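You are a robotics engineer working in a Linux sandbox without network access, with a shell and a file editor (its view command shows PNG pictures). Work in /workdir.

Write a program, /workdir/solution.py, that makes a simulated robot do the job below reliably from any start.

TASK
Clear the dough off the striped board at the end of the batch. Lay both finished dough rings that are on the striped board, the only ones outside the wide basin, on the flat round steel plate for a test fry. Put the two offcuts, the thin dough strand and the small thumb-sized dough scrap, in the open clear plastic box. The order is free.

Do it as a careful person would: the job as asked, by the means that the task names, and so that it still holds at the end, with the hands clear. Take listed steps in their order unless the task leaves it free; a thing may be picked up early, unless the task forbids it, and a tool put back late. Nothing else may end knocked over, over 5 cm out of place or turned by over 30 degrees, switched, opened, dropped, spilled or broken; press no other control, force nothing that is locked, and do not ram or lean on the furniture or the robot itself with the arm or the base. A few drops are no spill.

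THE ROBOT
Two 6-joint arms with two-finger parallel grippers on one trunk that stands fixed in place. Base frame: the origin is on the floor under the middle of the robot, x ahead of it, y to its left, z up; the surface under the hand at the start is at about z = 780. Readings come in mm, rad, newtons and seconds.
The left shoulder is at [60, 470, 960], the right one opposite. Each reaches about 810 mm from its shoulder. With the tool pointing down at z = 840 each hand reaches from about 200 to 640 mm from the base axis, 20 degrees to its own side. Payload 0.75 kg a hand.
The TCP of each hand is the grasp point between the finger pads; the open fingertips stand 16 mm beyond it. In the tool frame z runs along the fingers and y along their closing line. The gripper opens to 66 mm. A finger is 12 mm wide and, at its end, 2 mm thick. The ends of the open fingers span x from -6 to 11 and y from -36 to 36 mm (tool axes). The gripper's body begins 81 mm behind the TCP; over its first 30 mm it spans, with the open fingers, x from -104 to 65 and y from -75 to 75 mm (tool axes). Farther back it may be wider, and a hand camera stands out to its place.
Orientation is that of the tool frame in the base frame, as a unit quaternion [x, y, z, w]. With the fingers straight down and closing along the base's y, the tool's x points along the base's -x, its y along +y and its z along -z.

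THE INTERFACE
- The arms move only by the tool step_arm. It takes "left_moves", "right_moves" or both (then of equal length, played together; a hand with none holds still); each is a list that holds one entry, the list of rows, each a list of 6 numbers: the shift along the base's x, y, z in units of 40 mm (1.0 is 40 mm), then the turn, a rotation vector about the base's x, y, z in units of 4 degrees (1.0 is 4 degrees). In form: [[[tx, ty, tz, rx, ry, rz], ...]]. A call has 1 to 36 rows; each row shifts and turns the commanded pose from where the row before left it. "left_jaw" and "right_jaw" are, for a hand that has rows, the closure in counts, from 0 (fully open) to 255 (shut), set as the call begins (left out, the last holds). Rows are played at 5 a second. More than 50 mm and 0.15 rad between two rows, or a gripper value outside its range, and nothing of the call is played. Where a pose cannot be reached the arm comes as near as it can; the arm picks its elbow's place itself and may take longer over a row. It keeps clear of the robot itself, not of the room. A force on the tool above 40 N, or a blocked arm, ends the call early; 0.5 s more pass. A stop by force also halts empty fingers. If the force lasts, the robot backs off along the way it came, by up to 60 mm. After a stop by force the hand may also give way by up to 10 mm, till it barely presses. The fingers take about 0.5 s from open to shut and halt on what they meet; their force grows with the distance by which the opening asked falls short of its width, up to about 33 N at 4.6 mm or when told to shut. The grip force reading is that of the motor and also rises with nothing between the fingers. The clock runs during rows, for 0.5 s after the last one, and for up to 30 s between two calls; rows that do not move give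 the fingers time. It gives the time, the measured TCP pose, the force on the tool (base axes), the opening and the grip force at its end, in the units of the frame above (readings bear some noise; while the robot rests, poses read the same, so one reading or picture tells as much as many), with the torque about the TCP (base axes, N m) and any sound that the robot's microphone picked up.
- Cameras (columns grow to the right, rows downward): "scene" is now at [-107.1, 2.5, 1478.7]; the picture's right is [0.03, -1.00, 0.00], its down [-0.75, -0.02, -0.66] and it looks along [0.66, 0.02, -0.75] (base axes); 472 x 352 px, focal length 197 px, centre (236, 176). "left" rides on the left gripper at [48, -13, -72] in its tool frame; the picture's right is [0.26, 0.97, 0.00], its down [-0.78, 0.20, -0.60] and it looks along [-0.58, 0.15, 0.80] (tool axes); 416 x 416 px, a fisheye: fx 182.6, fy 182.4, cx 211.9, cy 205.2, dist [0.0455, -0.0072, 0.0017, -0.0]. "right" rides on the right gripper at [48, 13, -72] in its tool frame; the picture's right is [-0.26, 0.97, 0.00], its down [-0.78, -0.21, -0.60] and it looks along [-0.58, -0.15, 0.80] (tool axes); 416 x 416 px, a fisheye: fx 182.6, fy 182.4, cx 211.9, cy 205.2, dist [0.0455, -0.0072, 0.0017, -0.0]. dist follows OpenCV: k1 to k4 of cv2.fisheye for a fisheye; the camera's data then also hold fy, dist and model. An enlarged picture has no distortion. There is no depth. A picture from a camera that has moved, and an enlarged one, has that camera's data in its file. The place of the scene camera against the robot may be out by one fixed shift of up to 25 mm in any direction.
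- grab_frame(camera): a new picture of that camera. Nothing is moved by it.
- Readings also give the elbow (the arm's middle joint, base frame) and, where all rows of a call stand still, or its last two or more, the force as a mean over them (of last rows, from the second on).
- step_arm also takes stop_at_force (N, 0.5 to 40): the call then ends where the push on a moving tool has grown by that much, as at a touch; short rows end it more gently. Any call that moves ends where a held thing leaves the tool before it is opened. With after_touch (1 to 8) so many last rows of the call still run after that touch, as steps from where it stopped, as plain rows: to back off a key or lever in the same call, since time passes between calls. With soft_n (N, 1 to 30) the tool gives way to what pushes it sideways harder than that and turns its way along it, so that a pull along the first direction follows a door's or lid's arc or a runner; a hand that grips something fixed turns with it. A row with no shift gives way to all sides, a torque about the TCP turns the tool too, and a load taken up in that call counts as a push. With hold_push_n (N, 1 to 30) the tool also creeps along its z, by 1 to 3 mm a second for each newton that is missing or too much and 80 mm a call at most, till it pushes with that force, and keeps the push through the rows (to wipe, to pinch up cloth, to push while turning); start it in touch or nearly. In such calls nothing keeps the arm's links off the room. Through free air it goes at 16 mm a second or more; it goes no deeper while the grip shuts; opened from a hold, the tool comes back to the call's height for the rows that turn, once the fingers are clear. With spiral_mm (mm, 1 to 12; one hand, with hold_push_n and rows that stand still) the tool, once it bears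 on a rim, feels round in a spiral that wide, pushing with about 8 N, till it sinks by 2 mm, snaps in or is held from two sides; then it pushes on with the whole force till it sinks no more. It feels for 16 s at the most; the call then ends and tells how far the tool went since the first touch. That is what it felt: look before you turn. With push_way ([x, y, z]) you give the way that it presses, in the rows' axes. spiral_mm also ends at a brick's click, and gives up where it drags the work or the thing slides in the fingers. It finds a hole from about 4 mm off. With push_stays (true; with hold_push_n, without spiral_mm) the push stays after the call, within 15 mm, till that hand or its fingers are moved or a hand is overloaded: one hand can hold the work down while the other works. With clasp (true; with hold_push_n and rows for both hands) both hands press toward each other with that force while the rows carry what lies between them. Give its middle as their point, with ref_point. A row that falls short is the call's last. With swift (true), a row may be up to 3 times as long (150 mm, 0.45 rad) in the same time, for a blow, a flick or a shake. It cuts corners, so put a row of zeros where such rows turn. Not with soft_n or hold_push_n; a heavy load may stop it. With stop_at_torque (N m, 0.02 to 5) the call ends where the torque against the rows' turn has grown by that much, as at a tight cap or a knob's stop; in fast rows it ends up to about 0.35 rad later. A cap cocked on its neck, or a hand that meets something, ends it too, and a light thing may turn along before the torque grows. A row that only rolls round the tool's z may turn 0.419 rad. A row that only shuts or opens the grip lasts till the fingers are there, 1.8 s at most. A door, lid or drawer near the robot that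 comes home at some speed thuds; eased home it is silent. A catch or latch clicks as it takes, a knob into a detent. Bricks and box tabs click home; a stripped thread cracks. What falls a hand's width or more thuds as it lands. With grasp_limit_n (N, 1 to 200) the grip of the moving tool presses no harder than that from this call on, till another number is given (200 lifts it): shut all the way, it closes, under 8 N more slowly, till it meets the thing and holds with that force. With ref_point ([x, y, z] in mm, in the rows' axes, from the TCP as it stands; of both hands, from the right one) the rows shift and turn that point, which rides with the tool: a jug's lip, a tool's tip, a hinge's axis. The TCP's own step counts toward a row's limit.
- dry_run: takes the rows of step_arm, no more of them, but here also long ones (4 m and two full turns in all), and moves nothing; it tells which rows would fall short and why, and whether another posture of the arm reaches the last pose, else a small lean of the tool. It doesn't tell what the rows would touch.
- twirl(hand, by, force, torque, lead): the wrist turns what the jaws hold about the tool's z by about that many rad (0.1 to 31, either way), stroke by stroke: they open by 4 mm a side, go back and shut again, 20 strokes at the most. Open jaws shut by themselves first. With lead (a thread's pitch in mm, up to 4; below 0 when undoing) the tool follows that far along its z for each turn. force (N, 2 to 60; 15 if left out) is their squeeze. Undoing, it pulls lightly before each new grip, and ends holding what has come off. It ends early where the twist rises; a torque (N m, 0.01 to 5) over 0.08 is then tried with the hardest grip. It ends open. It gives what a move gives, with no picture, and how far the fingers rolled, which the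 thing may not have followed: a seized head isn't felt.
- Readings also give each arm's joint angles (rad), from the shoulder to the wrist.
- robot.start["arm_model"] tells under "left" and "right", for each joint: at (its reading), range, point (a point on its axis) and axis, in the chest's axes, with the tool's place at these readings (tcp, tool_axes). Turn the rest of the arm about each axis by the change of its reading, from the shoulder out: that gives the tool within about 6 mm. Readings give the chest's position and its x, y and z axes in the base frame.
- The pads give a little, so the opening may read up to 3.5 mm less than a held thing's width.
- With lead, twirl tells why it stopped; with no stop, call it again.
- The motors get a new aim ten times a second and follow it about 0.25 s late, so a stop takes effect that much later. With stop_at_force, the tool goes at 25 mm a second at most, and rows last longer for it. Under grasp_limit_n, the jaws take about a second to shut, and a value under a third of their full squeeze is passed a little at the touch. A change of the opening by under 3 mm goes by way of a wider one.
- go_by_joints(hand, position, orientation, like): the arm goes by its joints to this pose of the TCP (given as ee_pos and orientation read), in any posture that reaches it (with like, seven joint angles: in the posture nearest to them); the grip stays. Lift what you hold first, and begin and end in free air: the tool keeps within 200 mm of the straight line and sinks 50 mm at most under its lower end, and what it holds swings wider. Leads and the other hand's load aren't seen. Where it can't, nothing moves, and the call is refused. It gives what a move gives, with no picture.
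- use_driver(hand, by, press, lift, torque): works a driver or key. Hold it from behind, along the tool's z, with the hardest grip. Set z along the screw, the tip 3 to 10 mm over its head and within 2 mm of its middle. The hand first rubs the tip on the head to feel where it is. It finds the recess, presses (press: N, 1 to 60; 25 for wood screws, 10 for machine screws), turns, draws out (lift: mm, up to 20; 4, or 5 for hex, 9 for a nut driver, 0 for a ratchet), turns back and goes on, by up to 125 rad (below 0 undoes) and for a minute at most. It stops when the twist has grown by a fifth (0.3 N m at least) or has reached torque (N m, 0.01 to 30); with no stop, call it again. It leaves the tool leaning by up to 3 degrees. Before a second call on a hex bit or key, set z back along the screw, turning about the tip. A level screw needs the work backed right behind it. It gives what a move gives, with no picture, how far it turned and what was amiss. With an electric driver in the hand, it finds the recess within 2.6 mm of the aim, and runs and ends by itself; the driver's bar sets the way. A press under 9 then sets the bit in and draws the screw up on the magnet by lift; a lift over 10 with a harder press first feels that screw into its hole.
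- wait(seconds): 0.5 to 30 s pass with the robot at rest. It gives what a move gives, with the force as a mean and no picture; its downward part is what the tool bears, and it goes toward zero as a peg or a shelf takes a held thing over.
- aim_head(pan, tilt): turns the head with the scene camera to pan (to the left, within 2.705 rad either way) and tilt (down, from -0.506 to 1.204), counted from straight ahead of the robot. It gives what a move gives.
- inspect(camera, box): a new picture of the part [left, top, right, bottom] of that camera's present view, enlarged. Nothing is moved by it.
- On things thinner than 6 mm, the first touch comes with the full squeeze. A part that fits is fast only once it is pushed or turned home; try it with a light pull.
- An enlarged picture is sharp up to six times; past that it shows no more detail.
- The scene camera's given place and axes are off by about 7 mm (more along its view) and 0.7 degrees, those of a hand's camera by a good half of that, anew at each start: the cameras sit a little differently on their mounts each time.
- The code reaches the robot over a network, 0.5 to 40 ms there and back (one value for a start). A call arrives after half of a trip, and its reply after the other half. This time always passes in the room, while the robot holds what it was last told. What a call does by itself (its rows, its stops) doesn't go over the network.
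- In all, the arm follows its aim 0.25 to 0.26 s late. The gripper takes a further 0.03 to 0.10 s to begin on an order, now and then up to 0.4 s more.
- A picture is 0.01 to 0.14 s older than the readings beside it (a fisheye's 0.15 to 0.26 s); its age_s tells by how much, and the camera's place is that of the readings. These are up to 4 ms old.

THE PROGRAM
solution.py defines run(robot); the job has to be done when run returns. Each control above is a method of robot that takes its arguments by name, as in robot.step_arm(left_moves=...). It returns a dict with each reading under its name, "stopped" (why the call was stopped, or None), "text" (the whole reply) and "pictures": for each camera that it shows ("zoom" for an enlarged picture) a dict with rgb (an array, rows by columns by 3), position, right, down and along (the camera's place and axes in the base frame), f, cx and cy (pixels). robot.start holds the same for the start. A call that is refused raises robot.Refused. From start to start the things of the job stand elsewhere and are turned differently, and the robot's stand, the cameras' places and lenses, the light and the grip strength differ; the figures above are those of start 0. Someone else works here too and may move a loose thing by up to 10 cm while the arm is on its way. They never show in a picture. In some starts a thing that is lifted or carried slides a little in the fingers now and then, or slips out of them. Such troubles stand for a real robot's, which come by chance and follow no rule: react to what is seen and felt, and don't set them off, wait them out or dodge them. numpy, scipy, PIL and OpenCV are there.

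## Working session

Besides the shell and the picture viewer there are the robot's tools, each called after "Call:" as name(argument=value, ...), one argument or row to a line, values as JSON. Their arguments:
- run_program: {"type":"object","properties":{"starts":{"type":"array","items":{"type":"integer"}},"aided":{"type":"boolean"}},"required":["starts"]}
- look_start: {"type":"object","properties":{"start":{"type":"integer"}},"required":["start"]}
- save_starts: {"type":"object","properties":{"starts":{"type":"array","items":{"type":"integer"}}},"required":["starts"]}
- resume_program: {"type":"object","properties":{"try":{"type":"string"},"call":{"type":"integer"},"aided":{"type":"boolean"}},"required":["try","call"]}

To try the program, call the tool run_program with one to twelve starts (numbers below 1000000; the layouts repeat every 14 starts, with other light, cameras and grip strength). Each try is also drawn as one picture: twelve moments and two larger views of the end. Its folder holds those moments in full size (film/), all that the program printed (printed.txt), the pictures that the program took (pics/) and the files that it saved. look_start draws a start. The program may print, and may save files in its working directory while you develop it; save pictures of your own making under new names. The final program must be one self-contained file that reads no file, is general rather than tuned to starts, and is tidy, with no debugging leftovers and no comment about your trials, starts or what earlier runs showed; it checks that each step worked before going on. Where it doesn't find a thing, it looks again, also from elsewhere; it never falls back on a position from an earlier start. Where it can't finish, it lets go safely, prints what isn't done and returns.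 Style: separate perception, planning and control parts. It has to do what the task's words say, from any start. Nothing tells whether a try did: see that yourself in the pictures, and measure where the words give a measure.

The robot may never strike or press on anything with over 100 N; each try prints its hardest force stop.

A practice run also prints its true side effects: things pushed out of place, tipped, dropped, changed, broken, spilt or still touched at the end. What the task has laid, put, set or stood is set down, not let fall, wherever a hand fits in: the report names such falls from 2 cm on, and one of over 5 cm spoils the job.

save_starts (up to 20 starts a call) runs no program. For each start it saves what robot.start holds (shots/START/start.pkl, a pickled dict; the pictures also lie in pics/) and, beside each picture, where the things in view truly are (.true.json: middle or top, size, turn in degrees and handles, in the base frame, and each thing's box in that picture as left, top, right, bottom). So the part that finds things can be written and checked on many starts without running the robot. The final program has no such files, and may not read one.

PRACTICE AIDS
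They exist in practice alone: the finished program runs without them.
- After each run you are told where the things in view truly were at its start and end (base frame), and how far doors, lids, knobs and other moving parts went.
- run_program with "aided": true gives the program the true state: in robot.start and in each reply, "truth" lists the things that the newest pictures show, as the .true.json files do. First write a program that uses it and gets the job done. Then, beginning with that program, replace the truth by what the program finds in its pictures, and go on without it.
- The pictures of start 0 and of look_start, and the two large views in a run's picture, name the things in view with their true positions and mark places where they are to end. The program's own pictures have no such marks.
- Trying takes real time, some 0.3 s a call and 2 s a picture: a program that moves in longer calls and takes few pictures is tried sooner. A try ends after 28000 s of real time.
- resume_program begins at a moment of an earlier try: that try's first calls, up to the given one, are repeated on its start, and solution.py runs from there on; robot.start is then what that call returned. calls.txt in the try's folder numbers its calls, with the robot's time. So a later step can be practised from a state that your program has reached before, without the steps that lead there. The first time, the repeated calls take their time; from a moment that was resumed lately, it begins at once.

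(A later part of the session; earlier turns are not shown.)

View /workdir/tmp/m0.jpg

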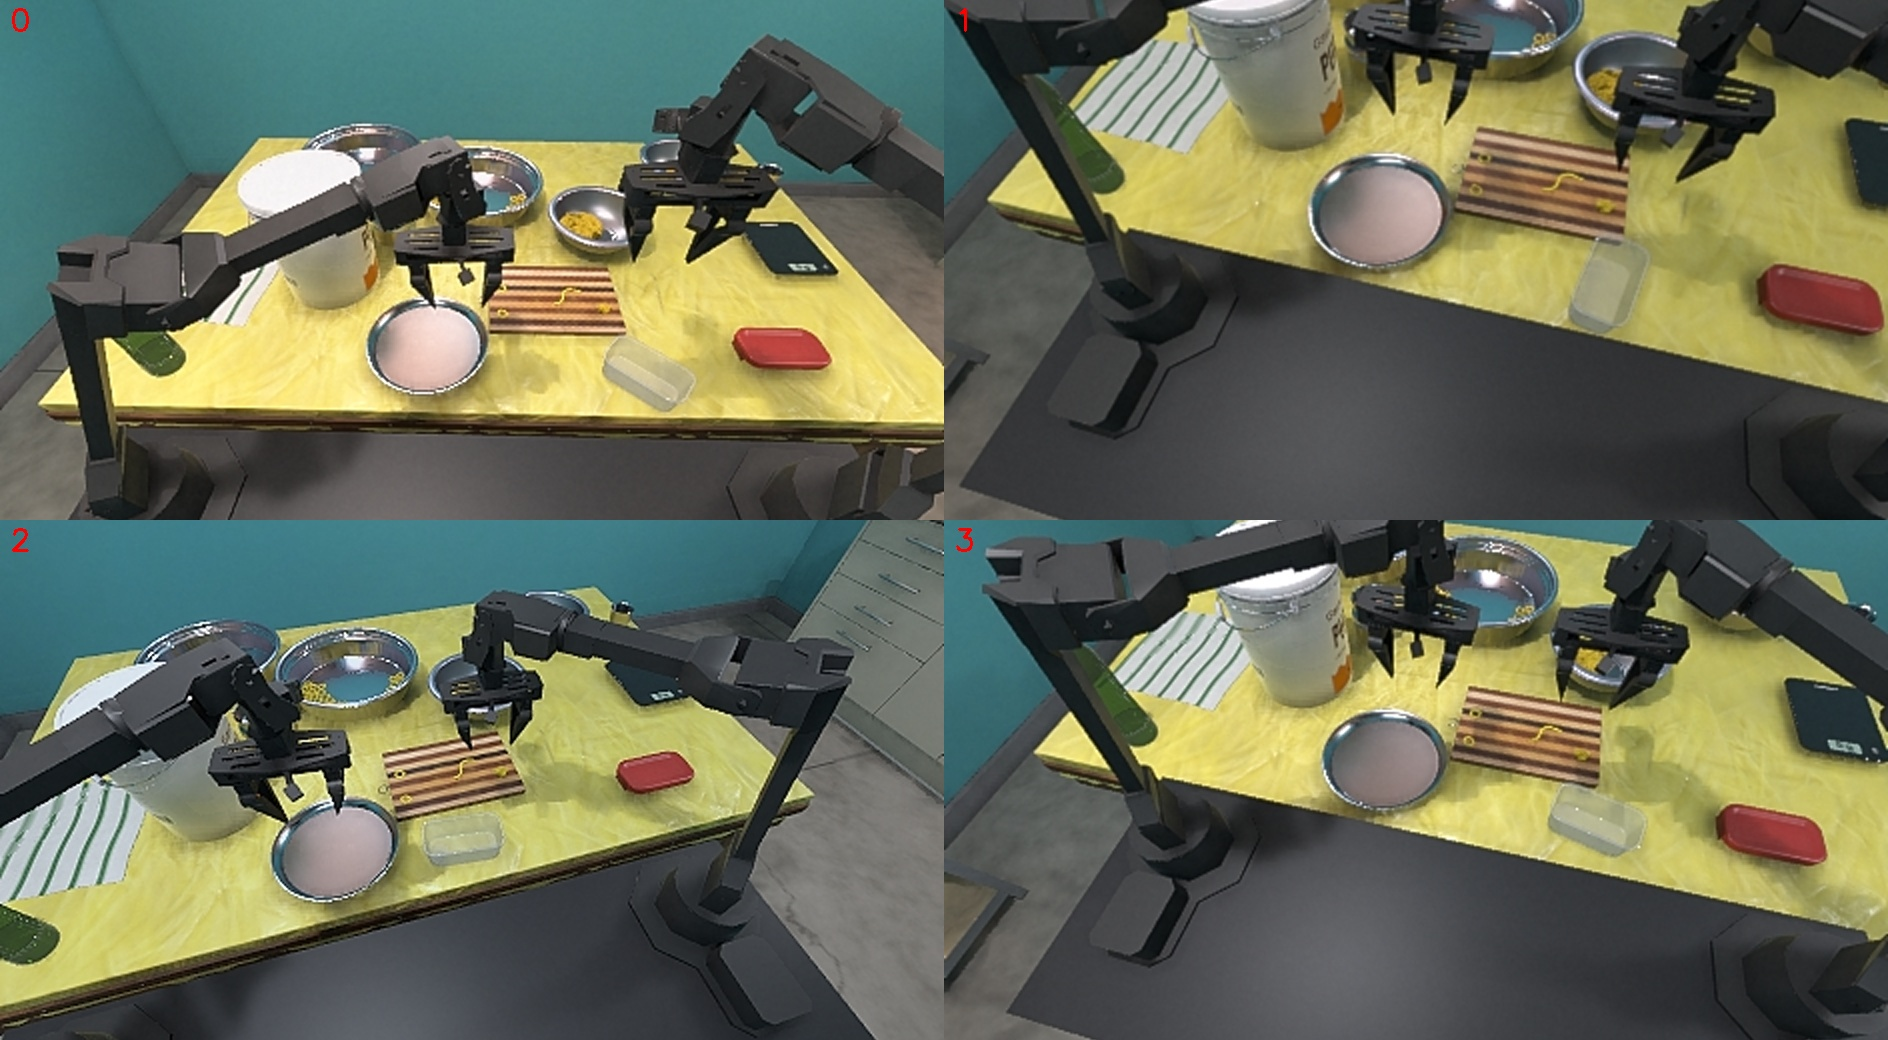

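View /workdir/tmp/m1.jpg

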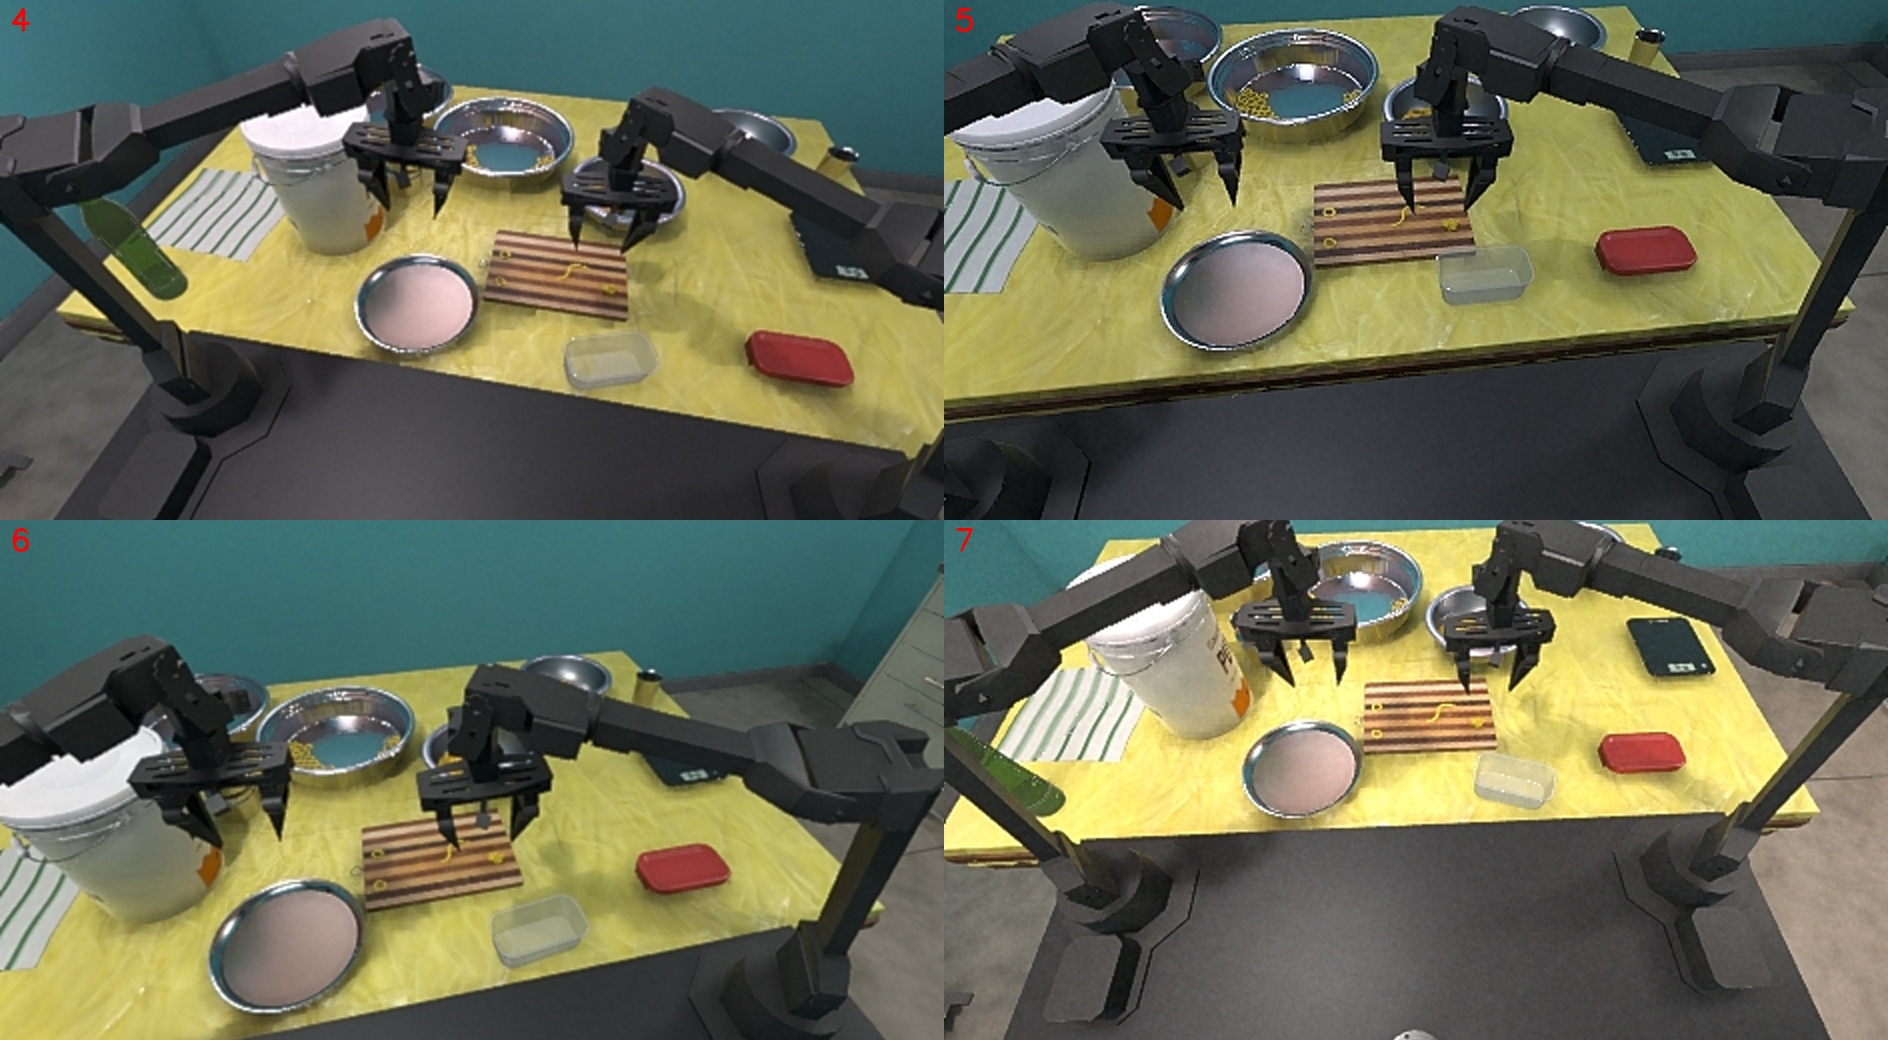

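View /workdir/tmp/m2.jpg

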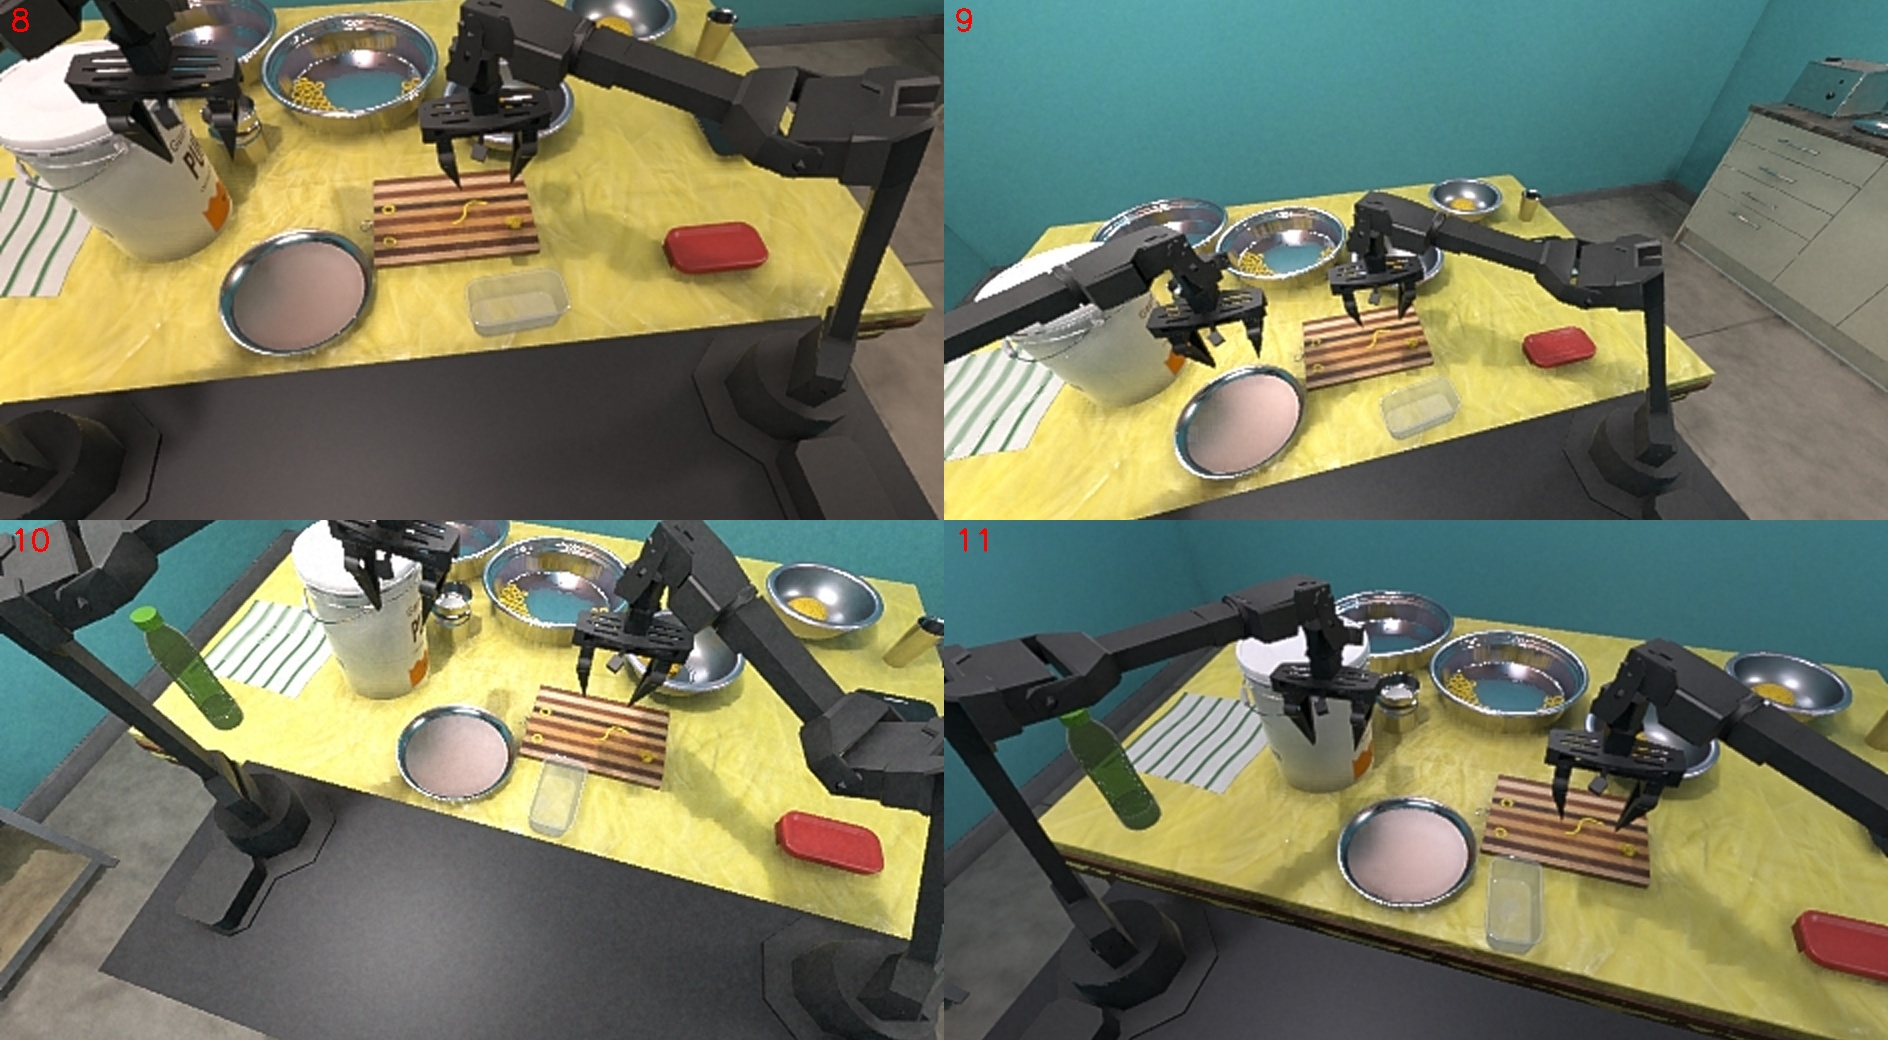

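View /workdir/tmp/m3.jpg

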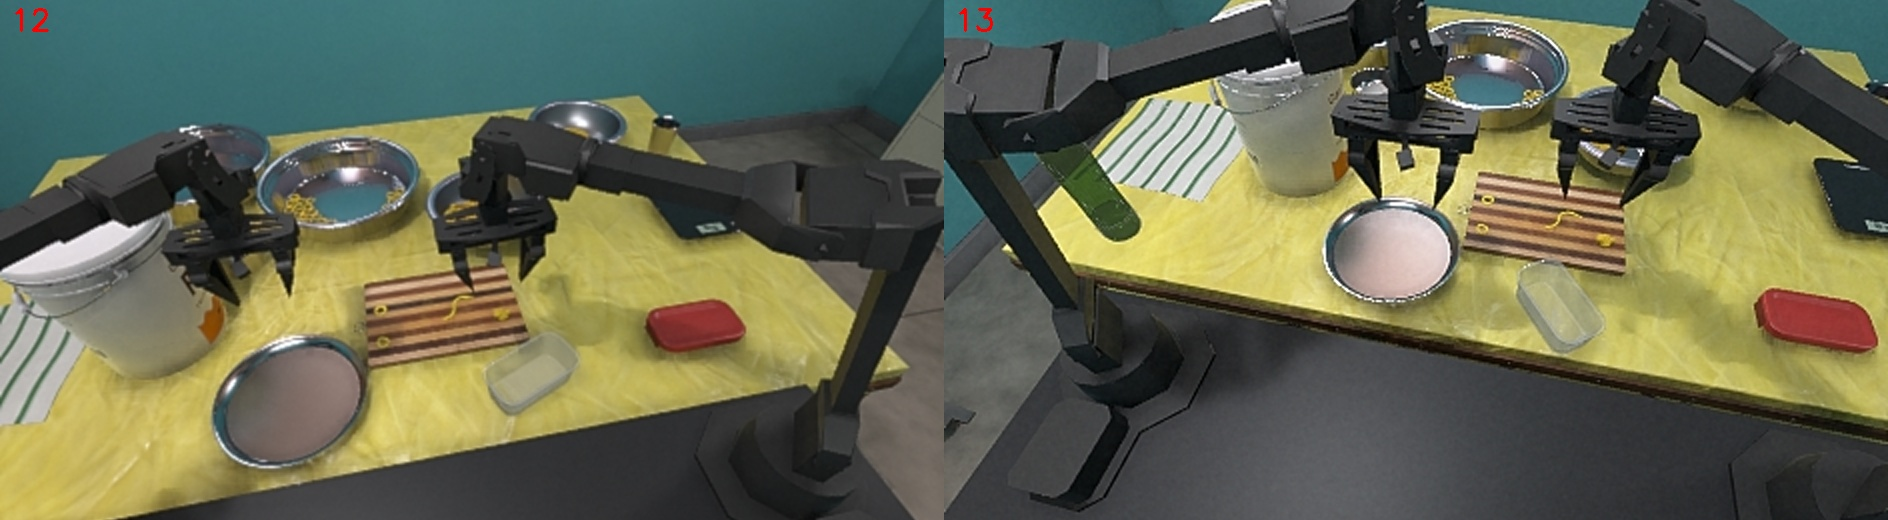

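```bash
cd /workdir; python3 -c "
import json,pickle
for t in json.load(open('shots/11/pics/000_scene.true.json'))['things']: print(t)
for s in range(14):
    d=pickle.load(open(f'shots/{s}/start.pkl','rb'))
    from scipy.spatial.transform import Rotation as R
    import numpy as np
    for h in ['left','right']:
        p=d['pictures'][h]; Rm=R.from_quat(d[h+'_orientation']).as_matrix()
        print(s,h,np.round(Rm.T@(np.array(p['position'])-d[h+'_ee_pos']),1),np.round(Rm.T@p['along'],3),np.round(Rm.T@p['right'],3),p['f'],p['cx'],p['cy'],p['rgb'].shape,d['pictures']['scene']['rgb'].shape, d[h+'_orientation'])
"
cat > solution.py <<'E'
import numpy as np, pickle
def run(robot):
    r=robot.aim_head(pan=0.0,tilt=0.9)
    print(r['text']); print(r.keys(), r['pictures'].keys())
    r=robot.grab_frame(camera='scene')
    print(r['text']); print(r.keys(), r['pictures'].keys())
    p=r['pictures']['scene']
    def proj(P):
        d=np.array(P)-p['position']
        return p['cx']+p['f']*d@p['right']/(d@p['along']),p['cy']+p['f']*d@p['down']/(d@p['along'])
    T=r['truth']
    print(T)
    if isinstance(T,dict): T=T['things']
    for t in T:
        if t['name'] in('striped board','food box','steel plate') and 'centre' in t:
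            u,v=proj(t['centre'])
            r=robot.inspect(camera='scene',box=[int(u-55),int(v-41),int(u+55),int(v+41)])
            print(r['text']); z=r['pictures']['zoom']; print({k:(v if k!='rgb' else v.shape) for k,v in z.items()})
    r=robot.inspect(camera='right',box=[150,100,300,250])
    z=r['pictures']['zoom']; print({k:(v if k!='rgb' else v.shape) for k,v in z.items()})
    r=robot.step_arm(right_moves=[[[0.5,0,-0.5,0,0,0]]*6])
    print(r['text']); print(r.keys(), r['pictures'].keys())
    r=robot.step_arm(right_moves=[[[0,0,0,0,0,0]]*3],right_jaw=255)
    print(r['text'])
    r=robot.dry_run(right_moves=[[[0,5,0,0,0,0]]*3])
    print(r)
    r=robot.wait(seconds=0.5)
    print(r)
E
```

```text
{'name': 'dough ring', 'centre': [560.0, 10.0, 798.0], 'corners': [[570.0, 15.0, 796.0], [553.0, 19.0, 796.0], [550.0, 5.0, 796.0], [567.0, 1.0, 796.0]], 'top_z': 800.0}
{'name': 'steel plate', 'top': [400.0, 170.0, 784.0], 'size': [166.0, 166.0], 'yaw': -90.0}
{'name': 'dough ring', 'centre': [480.0, 10.0, 798.0], 'corners': [[488.0, 3.0, 796.0], [487.0, 20.0, 796.0], [469.0, 13.0, 796.0], [473.0, 1.0, 796.0]], 'top_z': 800.0}
{'name': 'dough strand', 'centre': [541.0, -140.0, 798.0], 'corners': [[561.0, -158.0, 798.0], [514.0, -108.0, 798.0], [510.0, -108.0, 798.0], [555.0, -177.0, 798.0]], 'top_z': 800.0}
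{'name': 'food box', 'centre': [319.0, -33.0, 810.0], 'size': [162.0, 90.0, 61.0], 'yaw': -174.0, 'tilt': 0, 'foot_top_z': [780.0, 841.0], 'box': [270, 187, 300, 238]}
{'name': 'dough scrap', 'centre': [498.0, -221.0, 804.0], 'corners': [[508.0, -218.0, 805.0], [496.0, -204.0, 804.0], [484.0, -225.0, 800.0], [501.0, -239.0, 804.0]], 'top_z': 813.0, 'box': [337, 182, 348, 189]}
{'name': 'pail lid', 'centre': [600.0, 420.0, 1048.0], 'size': [233.0, 233.0, 16.0], 'yaw': -90.0, 'tilt': 0, 'foot_top_z': [1040.0, 1056.0], 'box': [146, 68, 213, 103]}
{'name': 'pail handle', 'centre': [536.0, 502.0, 982.0], 'handles': [[524.0, 518.0, 975.0]], 'moves': 'turns', 'axis': [0.79, 0.62, 0.0], 'pivot': [600.0, 420.0, 1020.0], 'now': -0.0, 'shut_open': [0.0, 200.0], 'box': [148, 100, 186, 118]}
{'name': 'steel plate', 'centre': [400.0, 170.0, 792.0], 'size': [256.0, 252.0, 25.0], 'yaw': -90.0, 'tilt': 0, 'foot_top_z': [780.0, 805.0], 'box': [197, 158, 267, 213]}
{'name': 'white pail', 'centre': [600.0, 420.0, 916.0], 'size': [233.0, 233.0, 272.0], 'yaw': -90.0, 'tilt': 0, 'foot_top_z': [780.0, 1052.0], 'box': [148, 87, 215, 157]}
{'name': 'striped board', 'centre': [540.0, -107.0, 788.0], 'size': [306.0, 210.0, 16.0], 'yaw': -90.0, 'tilt': 0, 'foot_top_z': [780.0, 796.0], 'box': [268, 147, 353, 205]}
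{'name': 'hanging ring', 'centre': [537.0, 55.0, 785.0], 'moves': 'turns', 'axis': [1.0, 0.0, 0.0], 'pivot': [537.0, 44.0, 788.0], 'now': -0.4, 'shut_open': [-1.0, 100.0]}
{'name': 'small steel dish', 'centre': [774.0, 300.0, 869.0], 'size': [101.0, 101.0, 31.0], 'yaw': -90.0, 'tilt': 0, 'foot_top_z': [854.0, 885.0], 'box': [217, 97, 238, 114]}
{'name': 'small steel tin lid', 'centre': [773.0, 305.0, 846.0], 'size': [100.0, 100.0, 15.0], 'yaw': -90.0, 'tilt': 0, 'foot_top_z': [839.0, 854.0], 'box': [216, 108, 237, 118]}
{'name': 'bottle cap', 'centre': [340.0, 700.0, 1028.0], 'size': [41.0, 41.0, 19.0], 'yaw': -90.0, 'tilt': 0, 'foot_top_z': [1018.0, 1037.0], 'box': [57, 114, 73, 124]}
{'name': 'small steel tin', 'centre': [773.0, 305.0, 815.0], 'size': [92.0, 92.0, 70.0], 'yaw': -90.0, 'tilt': 0, 'foot_top_z': [780.0, 850.0], 'box': [217, 114, 237, 127]}
0 left [ 48.4 -13.5 -72.8] [-0.576  0.154  0.803] [ 0.256  0.967 -0.001] 182.6 211.9 205.2 (416, 416, 3) (352, 472, 3) [0.001, 1.0, 0.006, -0.004]
0 right [ 48.4  13.4 -72.7] [-0.578 -0.154  0.802] [-0.257  0.966  0.   ] 182.6 211.9 205.2 (416, 416, 3) (352, 472, 3) [-0.001, 1.0, -0.003, -0.003]
1 left [ 47.9 -12.2 -72.9] [-0.577  0.155  0.802] [ 0.258  0.966 -0.001] 182.6 211.9 205.2 (416, 416, 3) (352, 472, 3) [0.001, 1.0, 0.005, -0.004]
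1 right [ 48.2  12.5 -72.3] [-0.577 -0.151  0.803] [-0.254  0.967 -0.001] 182.6 211.9 205.2 (416, 416, 3) (352, 472, 3) [0.0, 1.0, -0.005, -0.003]
2 left [ 49.2 -12.4 -72.7] [-0.576  0.155  0.802] [ 0.257  0.966 -0.002] 182.6 211.9 205.2 (416, 416, 3) (352, 472, 3) [0.001, 1.0, 0.005, -0.003]
2 right [ 47.7  13.5 -72.4] [-0.577 -0.153  0.802] [-0.255  0.967  0.001] 182.6 211.9 205.2 (416, 416, 3) (352, 472, 3) [0.001, 1.0, -0.003, -0.004]
3 left [ 48.4 -13.9 -72.8] [-0.578  0.154  0.801] [ 0.257  0.966 -0.001] 182.6 211.9 205.2 (416, 416, 3) (352, 472, 3) [0.0, 1.0, 0.004, -0.004]
3 right [ 48.9  13.2 -72.6] [-0.578 -0.152  0.802] [-0.256  0.967 -0.001] 182.6 211.9 205.2 (416, 416, 3) (352, 472, 3) [-0.001, 1.0, -0.005, -0.004]
4 left [ 48.1 -13.9 -73.2] [-0.575  0.154  0.803] [ 0.257  0.967 -0.001] 182.6 211.9 205.2 (416, 416, 3) (352, 472, 3) [0.0, 1.0, 0.004, -0.003]
4 right [ 48.9  13.3 -72.7] [-0.577 -0.152  0.802] [-0.255  0.967 -0.   ] 182.6 211.9 205.2 (416, 416, 3) (352, 472, 3) [-0.001, 1.0, -0.005, -0.004]
5 left [ 47.7 -13.1 -73.1] [-0.576  0.153  0.803] [ 0.255  0.967 -0.001] 182.6 211.9 205.2 (416, 416, 3) (352, 472, 3) [0.0, 1.0, 0.003, -0.004]
5 right [ 48.4  12.6 -72.5] [-0.578 -0.155  0.802] [-0.256  0.967  0.002] 182.6 211.9 205.2 (416, 416, 3) (352, 472, 3) [0.0, 1.0, -0.004, -0.002]
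6 left [ 49.3 -13.4 -73.1] [-0.576  0.152  0.803] [0.256 0.967 0.001] 182.6 211.9 205.2 (416, 416, 3) (352, 472, 3) [0.001, 1.0, 0.004, -0.003]
6 right [ 48.2  13.2 -72.7] [-0.577 -0.153  0.802] [-0.256  0.967  0.001] 182.6 211.9 205.2 (416, 416, 3) (352, 472, 3) [-0.001, 1.0, -0.005, -0.003]
7 left [ 47.7 -13.7 -72.8] [-0.579  0.152  0.801] [0.255 0.967 0.   ] 182.6 211.9 205.2 (416, 416, 3) (352, 472, 3) [0.0, 1.0, 0.005, -0.004]
7 right [ 44.8  12.2 -67.2] [-0.577 -0.153  0.802] [-0.256  0.967  0.   ] 182.6 211.9 205.2 (416, 416, 3) (352, 472, 3) [0.0, 1.0, -0.004, -0.004]
8 left [ 47.7 -12.4 -73.3] [-0.577  0.152  0.802] [0.256 0.967 0.001] 182.6 211.9 205.2 (416, 416, 3) (352, 472, 3) [0.001, 1.0, 0.004, -0.004]
8 right [ 48.8  12.3 -72.4] [-0.577 -0.154  0.802] [-0.257  0.966  0.   ] 182.6 211.9 205.2 (416, 416, 3) (352, 472, 3) [-0.001, 1.0, -0.005, -0.004]
9 left [ 47.6 -12.2 -72.9] [-0.576  0.153  0.803] [ 0.255  0.967 -0.002] 182.6 211.9 205.2 (416, 416, 3) (352, 472, 3) [0.0, 1.0, 0.005, -0.003]
9 right [ 48.1  12.2 -72.7] [-0.576 -0.153  0.803] [-0.257  0.966 -0.001] 182.6 211.9 205.2 (416, 416, 3) (352, 472, 3) [-0.001, 1.0, -0.005, -0.003]
10 left [ 48.2 -13.4 -73. ] [-0.577  0.15   0.803] [0.254 0.967 0.002] 182.6 211.9 205.2 (416, 416, 3) (352, 472, 3) [0.0, 1.0, 0.004, -0.004]
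10 right [ 48.7  12.9 -72.8] [-0.576 -0.155  0.803] [-0.258  0.966  0.001] 182.6 211.9 205.2 (416, 416, 3) (352, 472, 3) [-0.001, 1.0, -0.006, -0.003]
11 left [ 47.7 -11.9 -73.1] [-0.577  0.152  0.803] [0.257 0.967 0.002] 182.6 211.9 205.2 (416, 416, 3) (352, 472, 3) [0.001, 1.0, 0.003, -0.006]
11 right [ 48.1  12.  -72.7] [-0.575 -0.153  0.804] [-0.256  0.967  0.001] 182.6 211.9 205.2 (416, 416, 3) (352, 472, 3) [-0.001, 1.0, -0.006, -0.003]
12 left [ 48.6 -12.  -73. ] [-0.576  0.153  0.803] [ 0.256  0.967 -0.001] 182.6 211.9 205.2 (416, 416, 3) (352, 472, 3) [0.001, 1.0, 0.004, -0.004]
12 right [ 47.8  13.  -72.6] [-0.577 -0.154  0.802] [-0.256  0.967  0.001] 182.6 211.9 205.2 (416, 416, 3) (352, 472, 3) [-0.001, 1.0, -0.003, -0.004]
13 left [ 47.5 -13.3 -73.4] [-0.576  0.153  0.803] [ 0.257  0.967 -0.   ] 182.6 211.9 205.2 (416, 416, 3) (352, 472, 3) [0.0, 1.0, 0.005, -0.003]
13 right [ 48.9  12.5 -72.7] [-0.577 -0.151  0.803] [-0.256  0.967 -0.002] 182.6 211.9 205.2 (416, 416, 3) (352, 472, 3) [0.0, 1.0, -0.005, -0.003]
```

Call:
run_program(
  starts=[1],
  aided=true,
)

```text
start 1: the program ran to its end; ended at 5 s after 10 calls; force stops 0; side effects: none; picture: runs/002_start1/film.png
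truly, at the start (base frame, mm): dough ring middle [510.0, 60.0, 798.0]; steel plate top [350.0, 220.0, 784.0], turned -90.0 degrees; dough ring middle [430.0, 60.0, 798.0]; dough strand middle [491.0, -90.0, 798.0]; food box middle [279.0, -181.0, 810.0], turned -13.0 degrees; dough scrap middle [448.0, -171.0, 804.0]; steel plate middle [350.0, 220.0, 792.0], turned -90.0 degrees; striped board middle [490.0, -57.0, 788.0], turned -90.0 degrees; pail lid middle [550.0, 470.0, 1048.0], turned -90.0 degrees; white pail middle [550.0, 470.0, 916.0], turned -90.0 degrees; lid middle [350.0, -520.0, 798.0], turned -90.0 degrees; pail handle middle [486.0, 552.0, 982.0], turned to -0.0 degrees (shut 0.0, open 200.0)
truly, at the end (base frame, mm): dough ring middle [510.0, 60.0, 798.0]; steel plate top [350.0, 220.0, 784.0], turned -90.0 degrees; dough ring middle [430.0, 60.0, 798.0]; dough strand middle [491.0, -90.0, 798.0]; food box middle [279.0, -181.0, 810.0], turned -13.0 degrees; dough scrap middle [448.0, -171.0, 804.0]; striped board middle [490.0, -57.0, 788.0], turned -90.0 degrees; steel plate middle [350.0, 220.0, 792.0], turned -90.0 degrees; hanging ring middle [487.0, 105.0, 785.0], turned to -0.4 degrees (shut -1.0, open 100.0); dough lump middle [730.0, -162.0, 812.0]; steel mixing bowl middle [735.0, -202.0, 821.0], turned -90.0 degrees; lid middle [350.0, -520.0, 798.0], turned -90.0 degrees; pail lid middle [550.0, 470.0, 1048.0], turned -90.0 degrees; white pail middle [550.0, 470.0, 916.0], turned -90.0 degrees; pail handle middle [486.0, 552.0, 982.0], turned to -0.0 degrees (shut 0.0, open 200.0)
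truly, parts that move: pail handle turns from 0 (shut) to 200 (open) degrees: -0 at the start, -0 to -0 on the way, -0 at the end; hanging ring turns from -1 (shut) to 100 (open) degrees: -0.4 at the start, -0.4 to -0.4 on the way, -0.4 at the end
ight_finger_force': 25.3, 'right_joint angles': [0.7, 0.539, 0.0, 1.293, 0.0, 1.314, 0.698], 'right_elbow': [216.9, -338.1, 1187.2], 'chest position': [-0.0, -0.1, 960.1], 'chest axes': [[1.0, 0.0, 0.0], [0.0, 1.0, 0.0], [0.0, 0.0, 1.0]], 'head pan, tilt': [0.002, 0.899], 'truth': [{'name': 'dough ring', 'centre': [510.0, 60.0, 798.0], 'corners': [[520.0, 65.0, 796.0], [503.0, 69.0, 796.0], [500.0, 55.0, 796.0], [517.0, 51.0, 796.0]], 'top_z': 800.0}, {'name': 'steel plate', 'top': [350.0, 220.0, 784.0], 'size': [166.0, 166.0], 'yaw': -90.0}, {'name': 'dough ring', 'centre': [430.0, 60.0, 798.0], 'corners': [[438.0, 53.0, 796.0], [437.0, 70.0, 796.0], [419.0, 63.0, 796.0], [423.0, 51.0, 796.0]], 'top_z': 800.0}, {'name': 'dough strand', 'centre': [491.0, -90.0, 798.0], 'corners': [[511.0, -108.0, 798.0], [464.0, -58.0, 798.0], [460.0, -58.0, 798.0], [505.0, -127.0, 798.0]], 'top_z': 800.0}, {'name': 'food box', 'centre': [279.0, -181.0, 810.0], 'size': [162.0, 90.0, 61.0], 'yaw': -13.0, 'tilt': 0, 'foot_top_z': [780.0, 841.0]}, {'name': 'dough scrap', 'centre': [448.0, -171.0, 804.0], 'corners': [[458.0, -168.0, 805.0], [446.0, -154.0, 804.0], [434.0, -175.0, 800.0], [451.0, -189.0, 804.0]], 'top_z': 813.0}, {'name': 'striped board', 'centre': [490.0, -57.0, 788.0], 'size': [306.0, 210.0, 16.0], 'yaw': -90.0, 'tilt': 0, 'foot_top_z': [780.0, 796.0]}, {'name': 'steel plate', 'centre': [350.0, 220.0, 792.0], 'size': [256.0, 252.0, 25.0], 'yaw': -90.0, 'tilt': 0, 'foot_top_z': [780.0, 805.0]}, {'name': 'dough lump', 'centre': [730.0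, -162.0, 812.0], 'corners': [[787.0, -131.0, 814.0], [734.0, -101.0, 822.0], [653.0, -155.0, 814.0], [728.0, -216.0, 802.0]], 'top_z': 843.0}, {'name': 'steel mixing bowl', 'centre': [735.0, -202.0, 821.0], 'size': [271.0, 271.0, 82.0], 'yaw': -90.0, 'tilt': 0, 'foot_top_z': [780.0, 862.0]}, {'name': 'lid', 'centre': [350.0, -520.0, 798.0], 'size': [170.0, 98.0, 17.0], 'yaw': -90.0, 'tilt': 0, 'foot_top_z': [790.0, 807.0]}, {'name': 'pail lid', 'centre': [550.0, 470.0, 1048.0], 'size': [233.0, 233.0, 16.0], 'yaw': -90.0, 'tilt': 0, 'foot_top_z': [1040.0, 1056.0]}, {'name': 'white pail', 'centre': [550.0, 470.0, 916.0], 'size': [233.0, 233.0, 272.0], 'yaw': -90.0, 'tilt': 0, 'foot_top_z': [780.0, 1052.0]}, {'name': 'pail handle', 'centre': [486.0, 552.0, 982.0], 'handles': [[474.0, 568.0, 975.0]], 'moves': 'turns', 'axis': [0.79, 0.62, 0.0], 'pivot': [550.0, 470.0, 1020.0], 'now': -0.0, 'shut_open': [0.0, 200.0]}], 'pictures': {}}
```

```bash
cd /workdir/runs/002_start1; ls -R; cat calls.txt; cut -c1-420 printed.txt | grep -v -E "^(left_|chest|head)" | head -120
```

```text
.:
calls.txt
film
film.png
pics
printed.txt
solution.py

./film:
00_0s.png
01_0s.png
02_0s.png
03_1s.png
04_1s.png
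05_1s.png
06_1s.png
07_1s.png
08_1s.png
09_5s.png
10_5s.png
11_5s.png

./pics:
000_left.json
000_left.png
000_right.json
000_right.png
000_scene.json
000_scene.png
002_scene.json
002_scene.png
003_zoom.json
003_zoom.png
004_zoom.json
004_zoom.png
005_zoom.json
005_zoom.png
006_zoom.json
006_zoom.png
1 1.2 s aim_head
2 1.2 s grab_frame
3 1.2 s inspect
4 1.2 s inspect
5 1.2 s inspect
6 1.3 s inspect
7 3.0 s step_arm
8 4.5 s step_arm
9 4.5 s dry_run
10 5.5 s wait
time_s: 1.2
right_ee_pos: [320.7, -151.0, 1027.2]
right_orientation: [0.0, 1.0, -0.005, -0.003]
right_wrist_force: [-0.3, -0.9, -1.3]
right_wrist_torque: [0.24, -0.07, 0.02]
right_width: 66.1
right_finger_force: 0.0
right_joint angles: [0.887, 0.188, 0.0, 1.438, -0.002, 1.527, 0.885]
right_elbow: [133.0, -381.0, 1243.0]
dict_keys(['stopped', 'text', 'time_s', 'left_ee_pos', 'left_orientation', 'left_wrist_force', 'left_wrist_torque', 'left_width', 'left_finger_force', 'left_joint angles', 'left_elbow', 'right_ee_pos', 'right_orientation', 'right_wrist_force', 'right_wrist_torque', 'right_width', 'right_finger_force', 'right_joint angles', 'right_elbow', 'chest position', 'chest axes', 'head pan, tilt', 'truth', 'pictures']) dict_key
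taken
dict_keys(['stopped', 'text', 'taken', 'truth', 'pictures']) dict_keys(['scene'])
[{'name': 'dough ring', 'centre': [510.0, 60.0, 798.0], 'corners': [[520.0, 65.0, 796.0], [503.0, 69.0, 796.0], [500.0, 55.0, 796.0], [517.0, 51.0, 796.0]], 'top_z': 800.0}, {'name': 'steel plate', 'top': [350.0, 220.0, 784.0], 'size': [166.0, 166.0], 'yaw': -90.0}, {'name': 'dough ring', 'centre': [430.0, 60.0, 798.0], 'corners': [[438.0, 53.0, 796.0], [437.0, 70.0, 796.0], [419.0, 63.0, 796.0], [423.0, 51.0, 796.0]
4.29 times; it has an f, cx and cy of its own
{'position': array([-1.1080e+02,  1.0000e-01,  1.4741e+03]), 'right': array([ 0.0013, -1.    ,  0.    ]), 'down': array([-0.7829, -0.001 , -0.6221]), 'along': array([ 0.6221,  0.0008, -0.7829]), 'f': 955.5, 'cx': 8.6, 'cy': 43.0, 'age_s': 0.037, 'rgb': (352, 472, 3)}
4.29 times; it has an f, cx and cy of its own
{'position': array([-1.1080e+02,  1.0000e-01,  1.4741e+03]), 'right': array([ 0.0013, -1.    ,  0.    ]), 'down': array([-0.7829, -0.001 , -0.6221]), 'along': array([ 0.6221,  0.0008, -0.7829]), 'f': 955.5, 'cx': 493.5, 'cy': 103.1, 'age_s': 0.047, 'rgb': (352, 472, 3)}
4.29 times; it has an f, cx and cy of its own
{'position': array([-1.1080e+02,  1.0000e-01,  1.4741e+03]), 'right': array([ 0.0013, -1.    ,  0.    ]), 'down': array([-0.7829, -0.001 , -0.6221]), 'along': array([ 0.6221,  0.0008, -0.7829]), 'f': 955.5, 'cx': 175.9, 'cy': 223.2, 'age_s': 0.034, 'rgb': (352, 472, 3)}
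{'position': array([ 272.8, -137.7, 1099.6]), 'right': array([ 0.2542,  0.9671, -0.0106]), 'down': array([ 0.7793, -0.1983,  0.5945]), 'along': array([ 0.5728, -0.1594, -0.804 ]), 'f': 428.4, 'cx': 167.2, 'cy': 298.8, 'age_s': 0.237, 'rgb': (416, 416, 3)}
time_s: 3.0
right_ee_pos: [434.8, -152.3, 909.3]
right_orientation: [0.0, 1.0, -0.005, -0.005]
right_wrist_force: [-11.9, -9.2, 0.0]
right_wrist_torque: [-0.25, 0.4, -0.02]
right_width: 66.1
right_finger_force: 0.0
right_joint angles: [0.703, 0.538, 0.0, 1.297, 0.0, 1.323, 0.703]
right_elbow: [215.9, -338.1, 1187.0]
right joints allow a turn about the tool's z of: [2.269, -3.665]
dict_keys(['stopped', 'text', 'time_s', 'left_ee_pos', 'left_orientation', 'left_wrist_force', 'left_wrist_torque', 'left_width', 'left_finger_force', 'left_joint angles', 'left_elbow', 'right_ee_pos', 'right_orientation', 'right_wrist_force', 'right_wrist_torque', 'right_width', 'right_finger_force', 'right_joint angles', 'right_elbow', "right joints allow a turn about the tool's z of", 'chest position', 'chest axes
time_s: 4.5
right_ee_pos: [437.3, -151.7, 909.0]
right_orientation: [-0.001, 1.0, -0.003, -0.003]
right_wrist_force: [-5.4, -4.4, 1.6]
right_mean force: [-8.47, -5.97, 1.48]
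right_wrist_torque: [-0.36, 0.3, -0.04]
right_width: 0.0
right_finger_force: 25.7
right_joint angles: [0.7, 0.539, 0.0, 1.295, 0.0, 1.314, 0.698]
right_elbow: [216.9, -338.1, 1187.2]
right joints allow a turn about the tool's z of: [2.269, -3.665]
{'stopped': None, 'text': 'right hand would fall short: row 1, 2, 3 (row 1: the arm is stretched; short by 71.0 mm and 0.0 rad; no clear posture reaches the last pose from here)', 'right hand would fall short': 'row 1, 2, 3 (row 1: the arm is stretched; short by 71.0 mm and 0.0 rad; no clear posture reaches the last pose from here)', 'truth': [{'name': 'dough ring', 'centre': [510.0, 60.0, 798.0], 'corners': [[520.0,
{'stopped': None, 'text': 'time_s: 5.5\nleft_ee_pos: [327.8, 134.9, 1046.4]\nleft_orientation: [0.001, 1.0, 0.006, -0.004]\nleft_wrist_force: [-1.8, 1.8, -1.6]\nleft_mean force: [-0.81, 1.61, -0.73]\nleft_wrist_torque: [-0.08, -0.02, 0.03]\nleft_width: 66.1\nleft_finger_force: 0.1\nleft_joint angles: [0.897, 0.25, 0.0, 1.286, 0.0, 1.62, 0.894]\nleft_elbow: [142.0, 366.9, 1235.9]\nright_ee_pos: [437.4, -151.7, 908.9]\
```

```bash
cd /workdir; cat > tmp/mont.py <<'E'
import cv2,numpy as np,sys,os
def montage(files,out,cols=3,w=None):
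    ims=[]
    for f in files:
        im=cv2.imread(f) if isinstance(f,str) else f
        if w: im=cv2.resize(im,(w,int(im.shape[0]*w/im.shape[1])),interpolation=cv2.INTER_CUBIC if w>im.shape[1] else cv2.INTER_AREA)
        if isinstance(f,str): cv2.putText(im,os.path.basename(f)[:-4],(4,14),0,.5,(0,0,255),1)
        ims.append(im)
    H=max(i.shape[0] for i in ims);W=max(i.shape[1] for i in ims)
    rows=(len(ims)+cols-1)//cols
    M=np.zeros((rows*H,cols*W,3),np.uint8)
    for k,i in enumerate(ims): M[k//cols*H:k//cols*H+i.shape[0],k%cols*W:k%cols*W+i.shape[1]]=i
    cv2.imwrite(out,M)
if __name__=='__main__':
    montage(sys.argv[3:],'/workdir/tmp/o.jpg',int(sys.argv[1]),int(sys.argv[2]))
E
python3 tmp/mont.py 2 700 runs/002_start1/pics/*zoom.png
```

```text
(no output)
```

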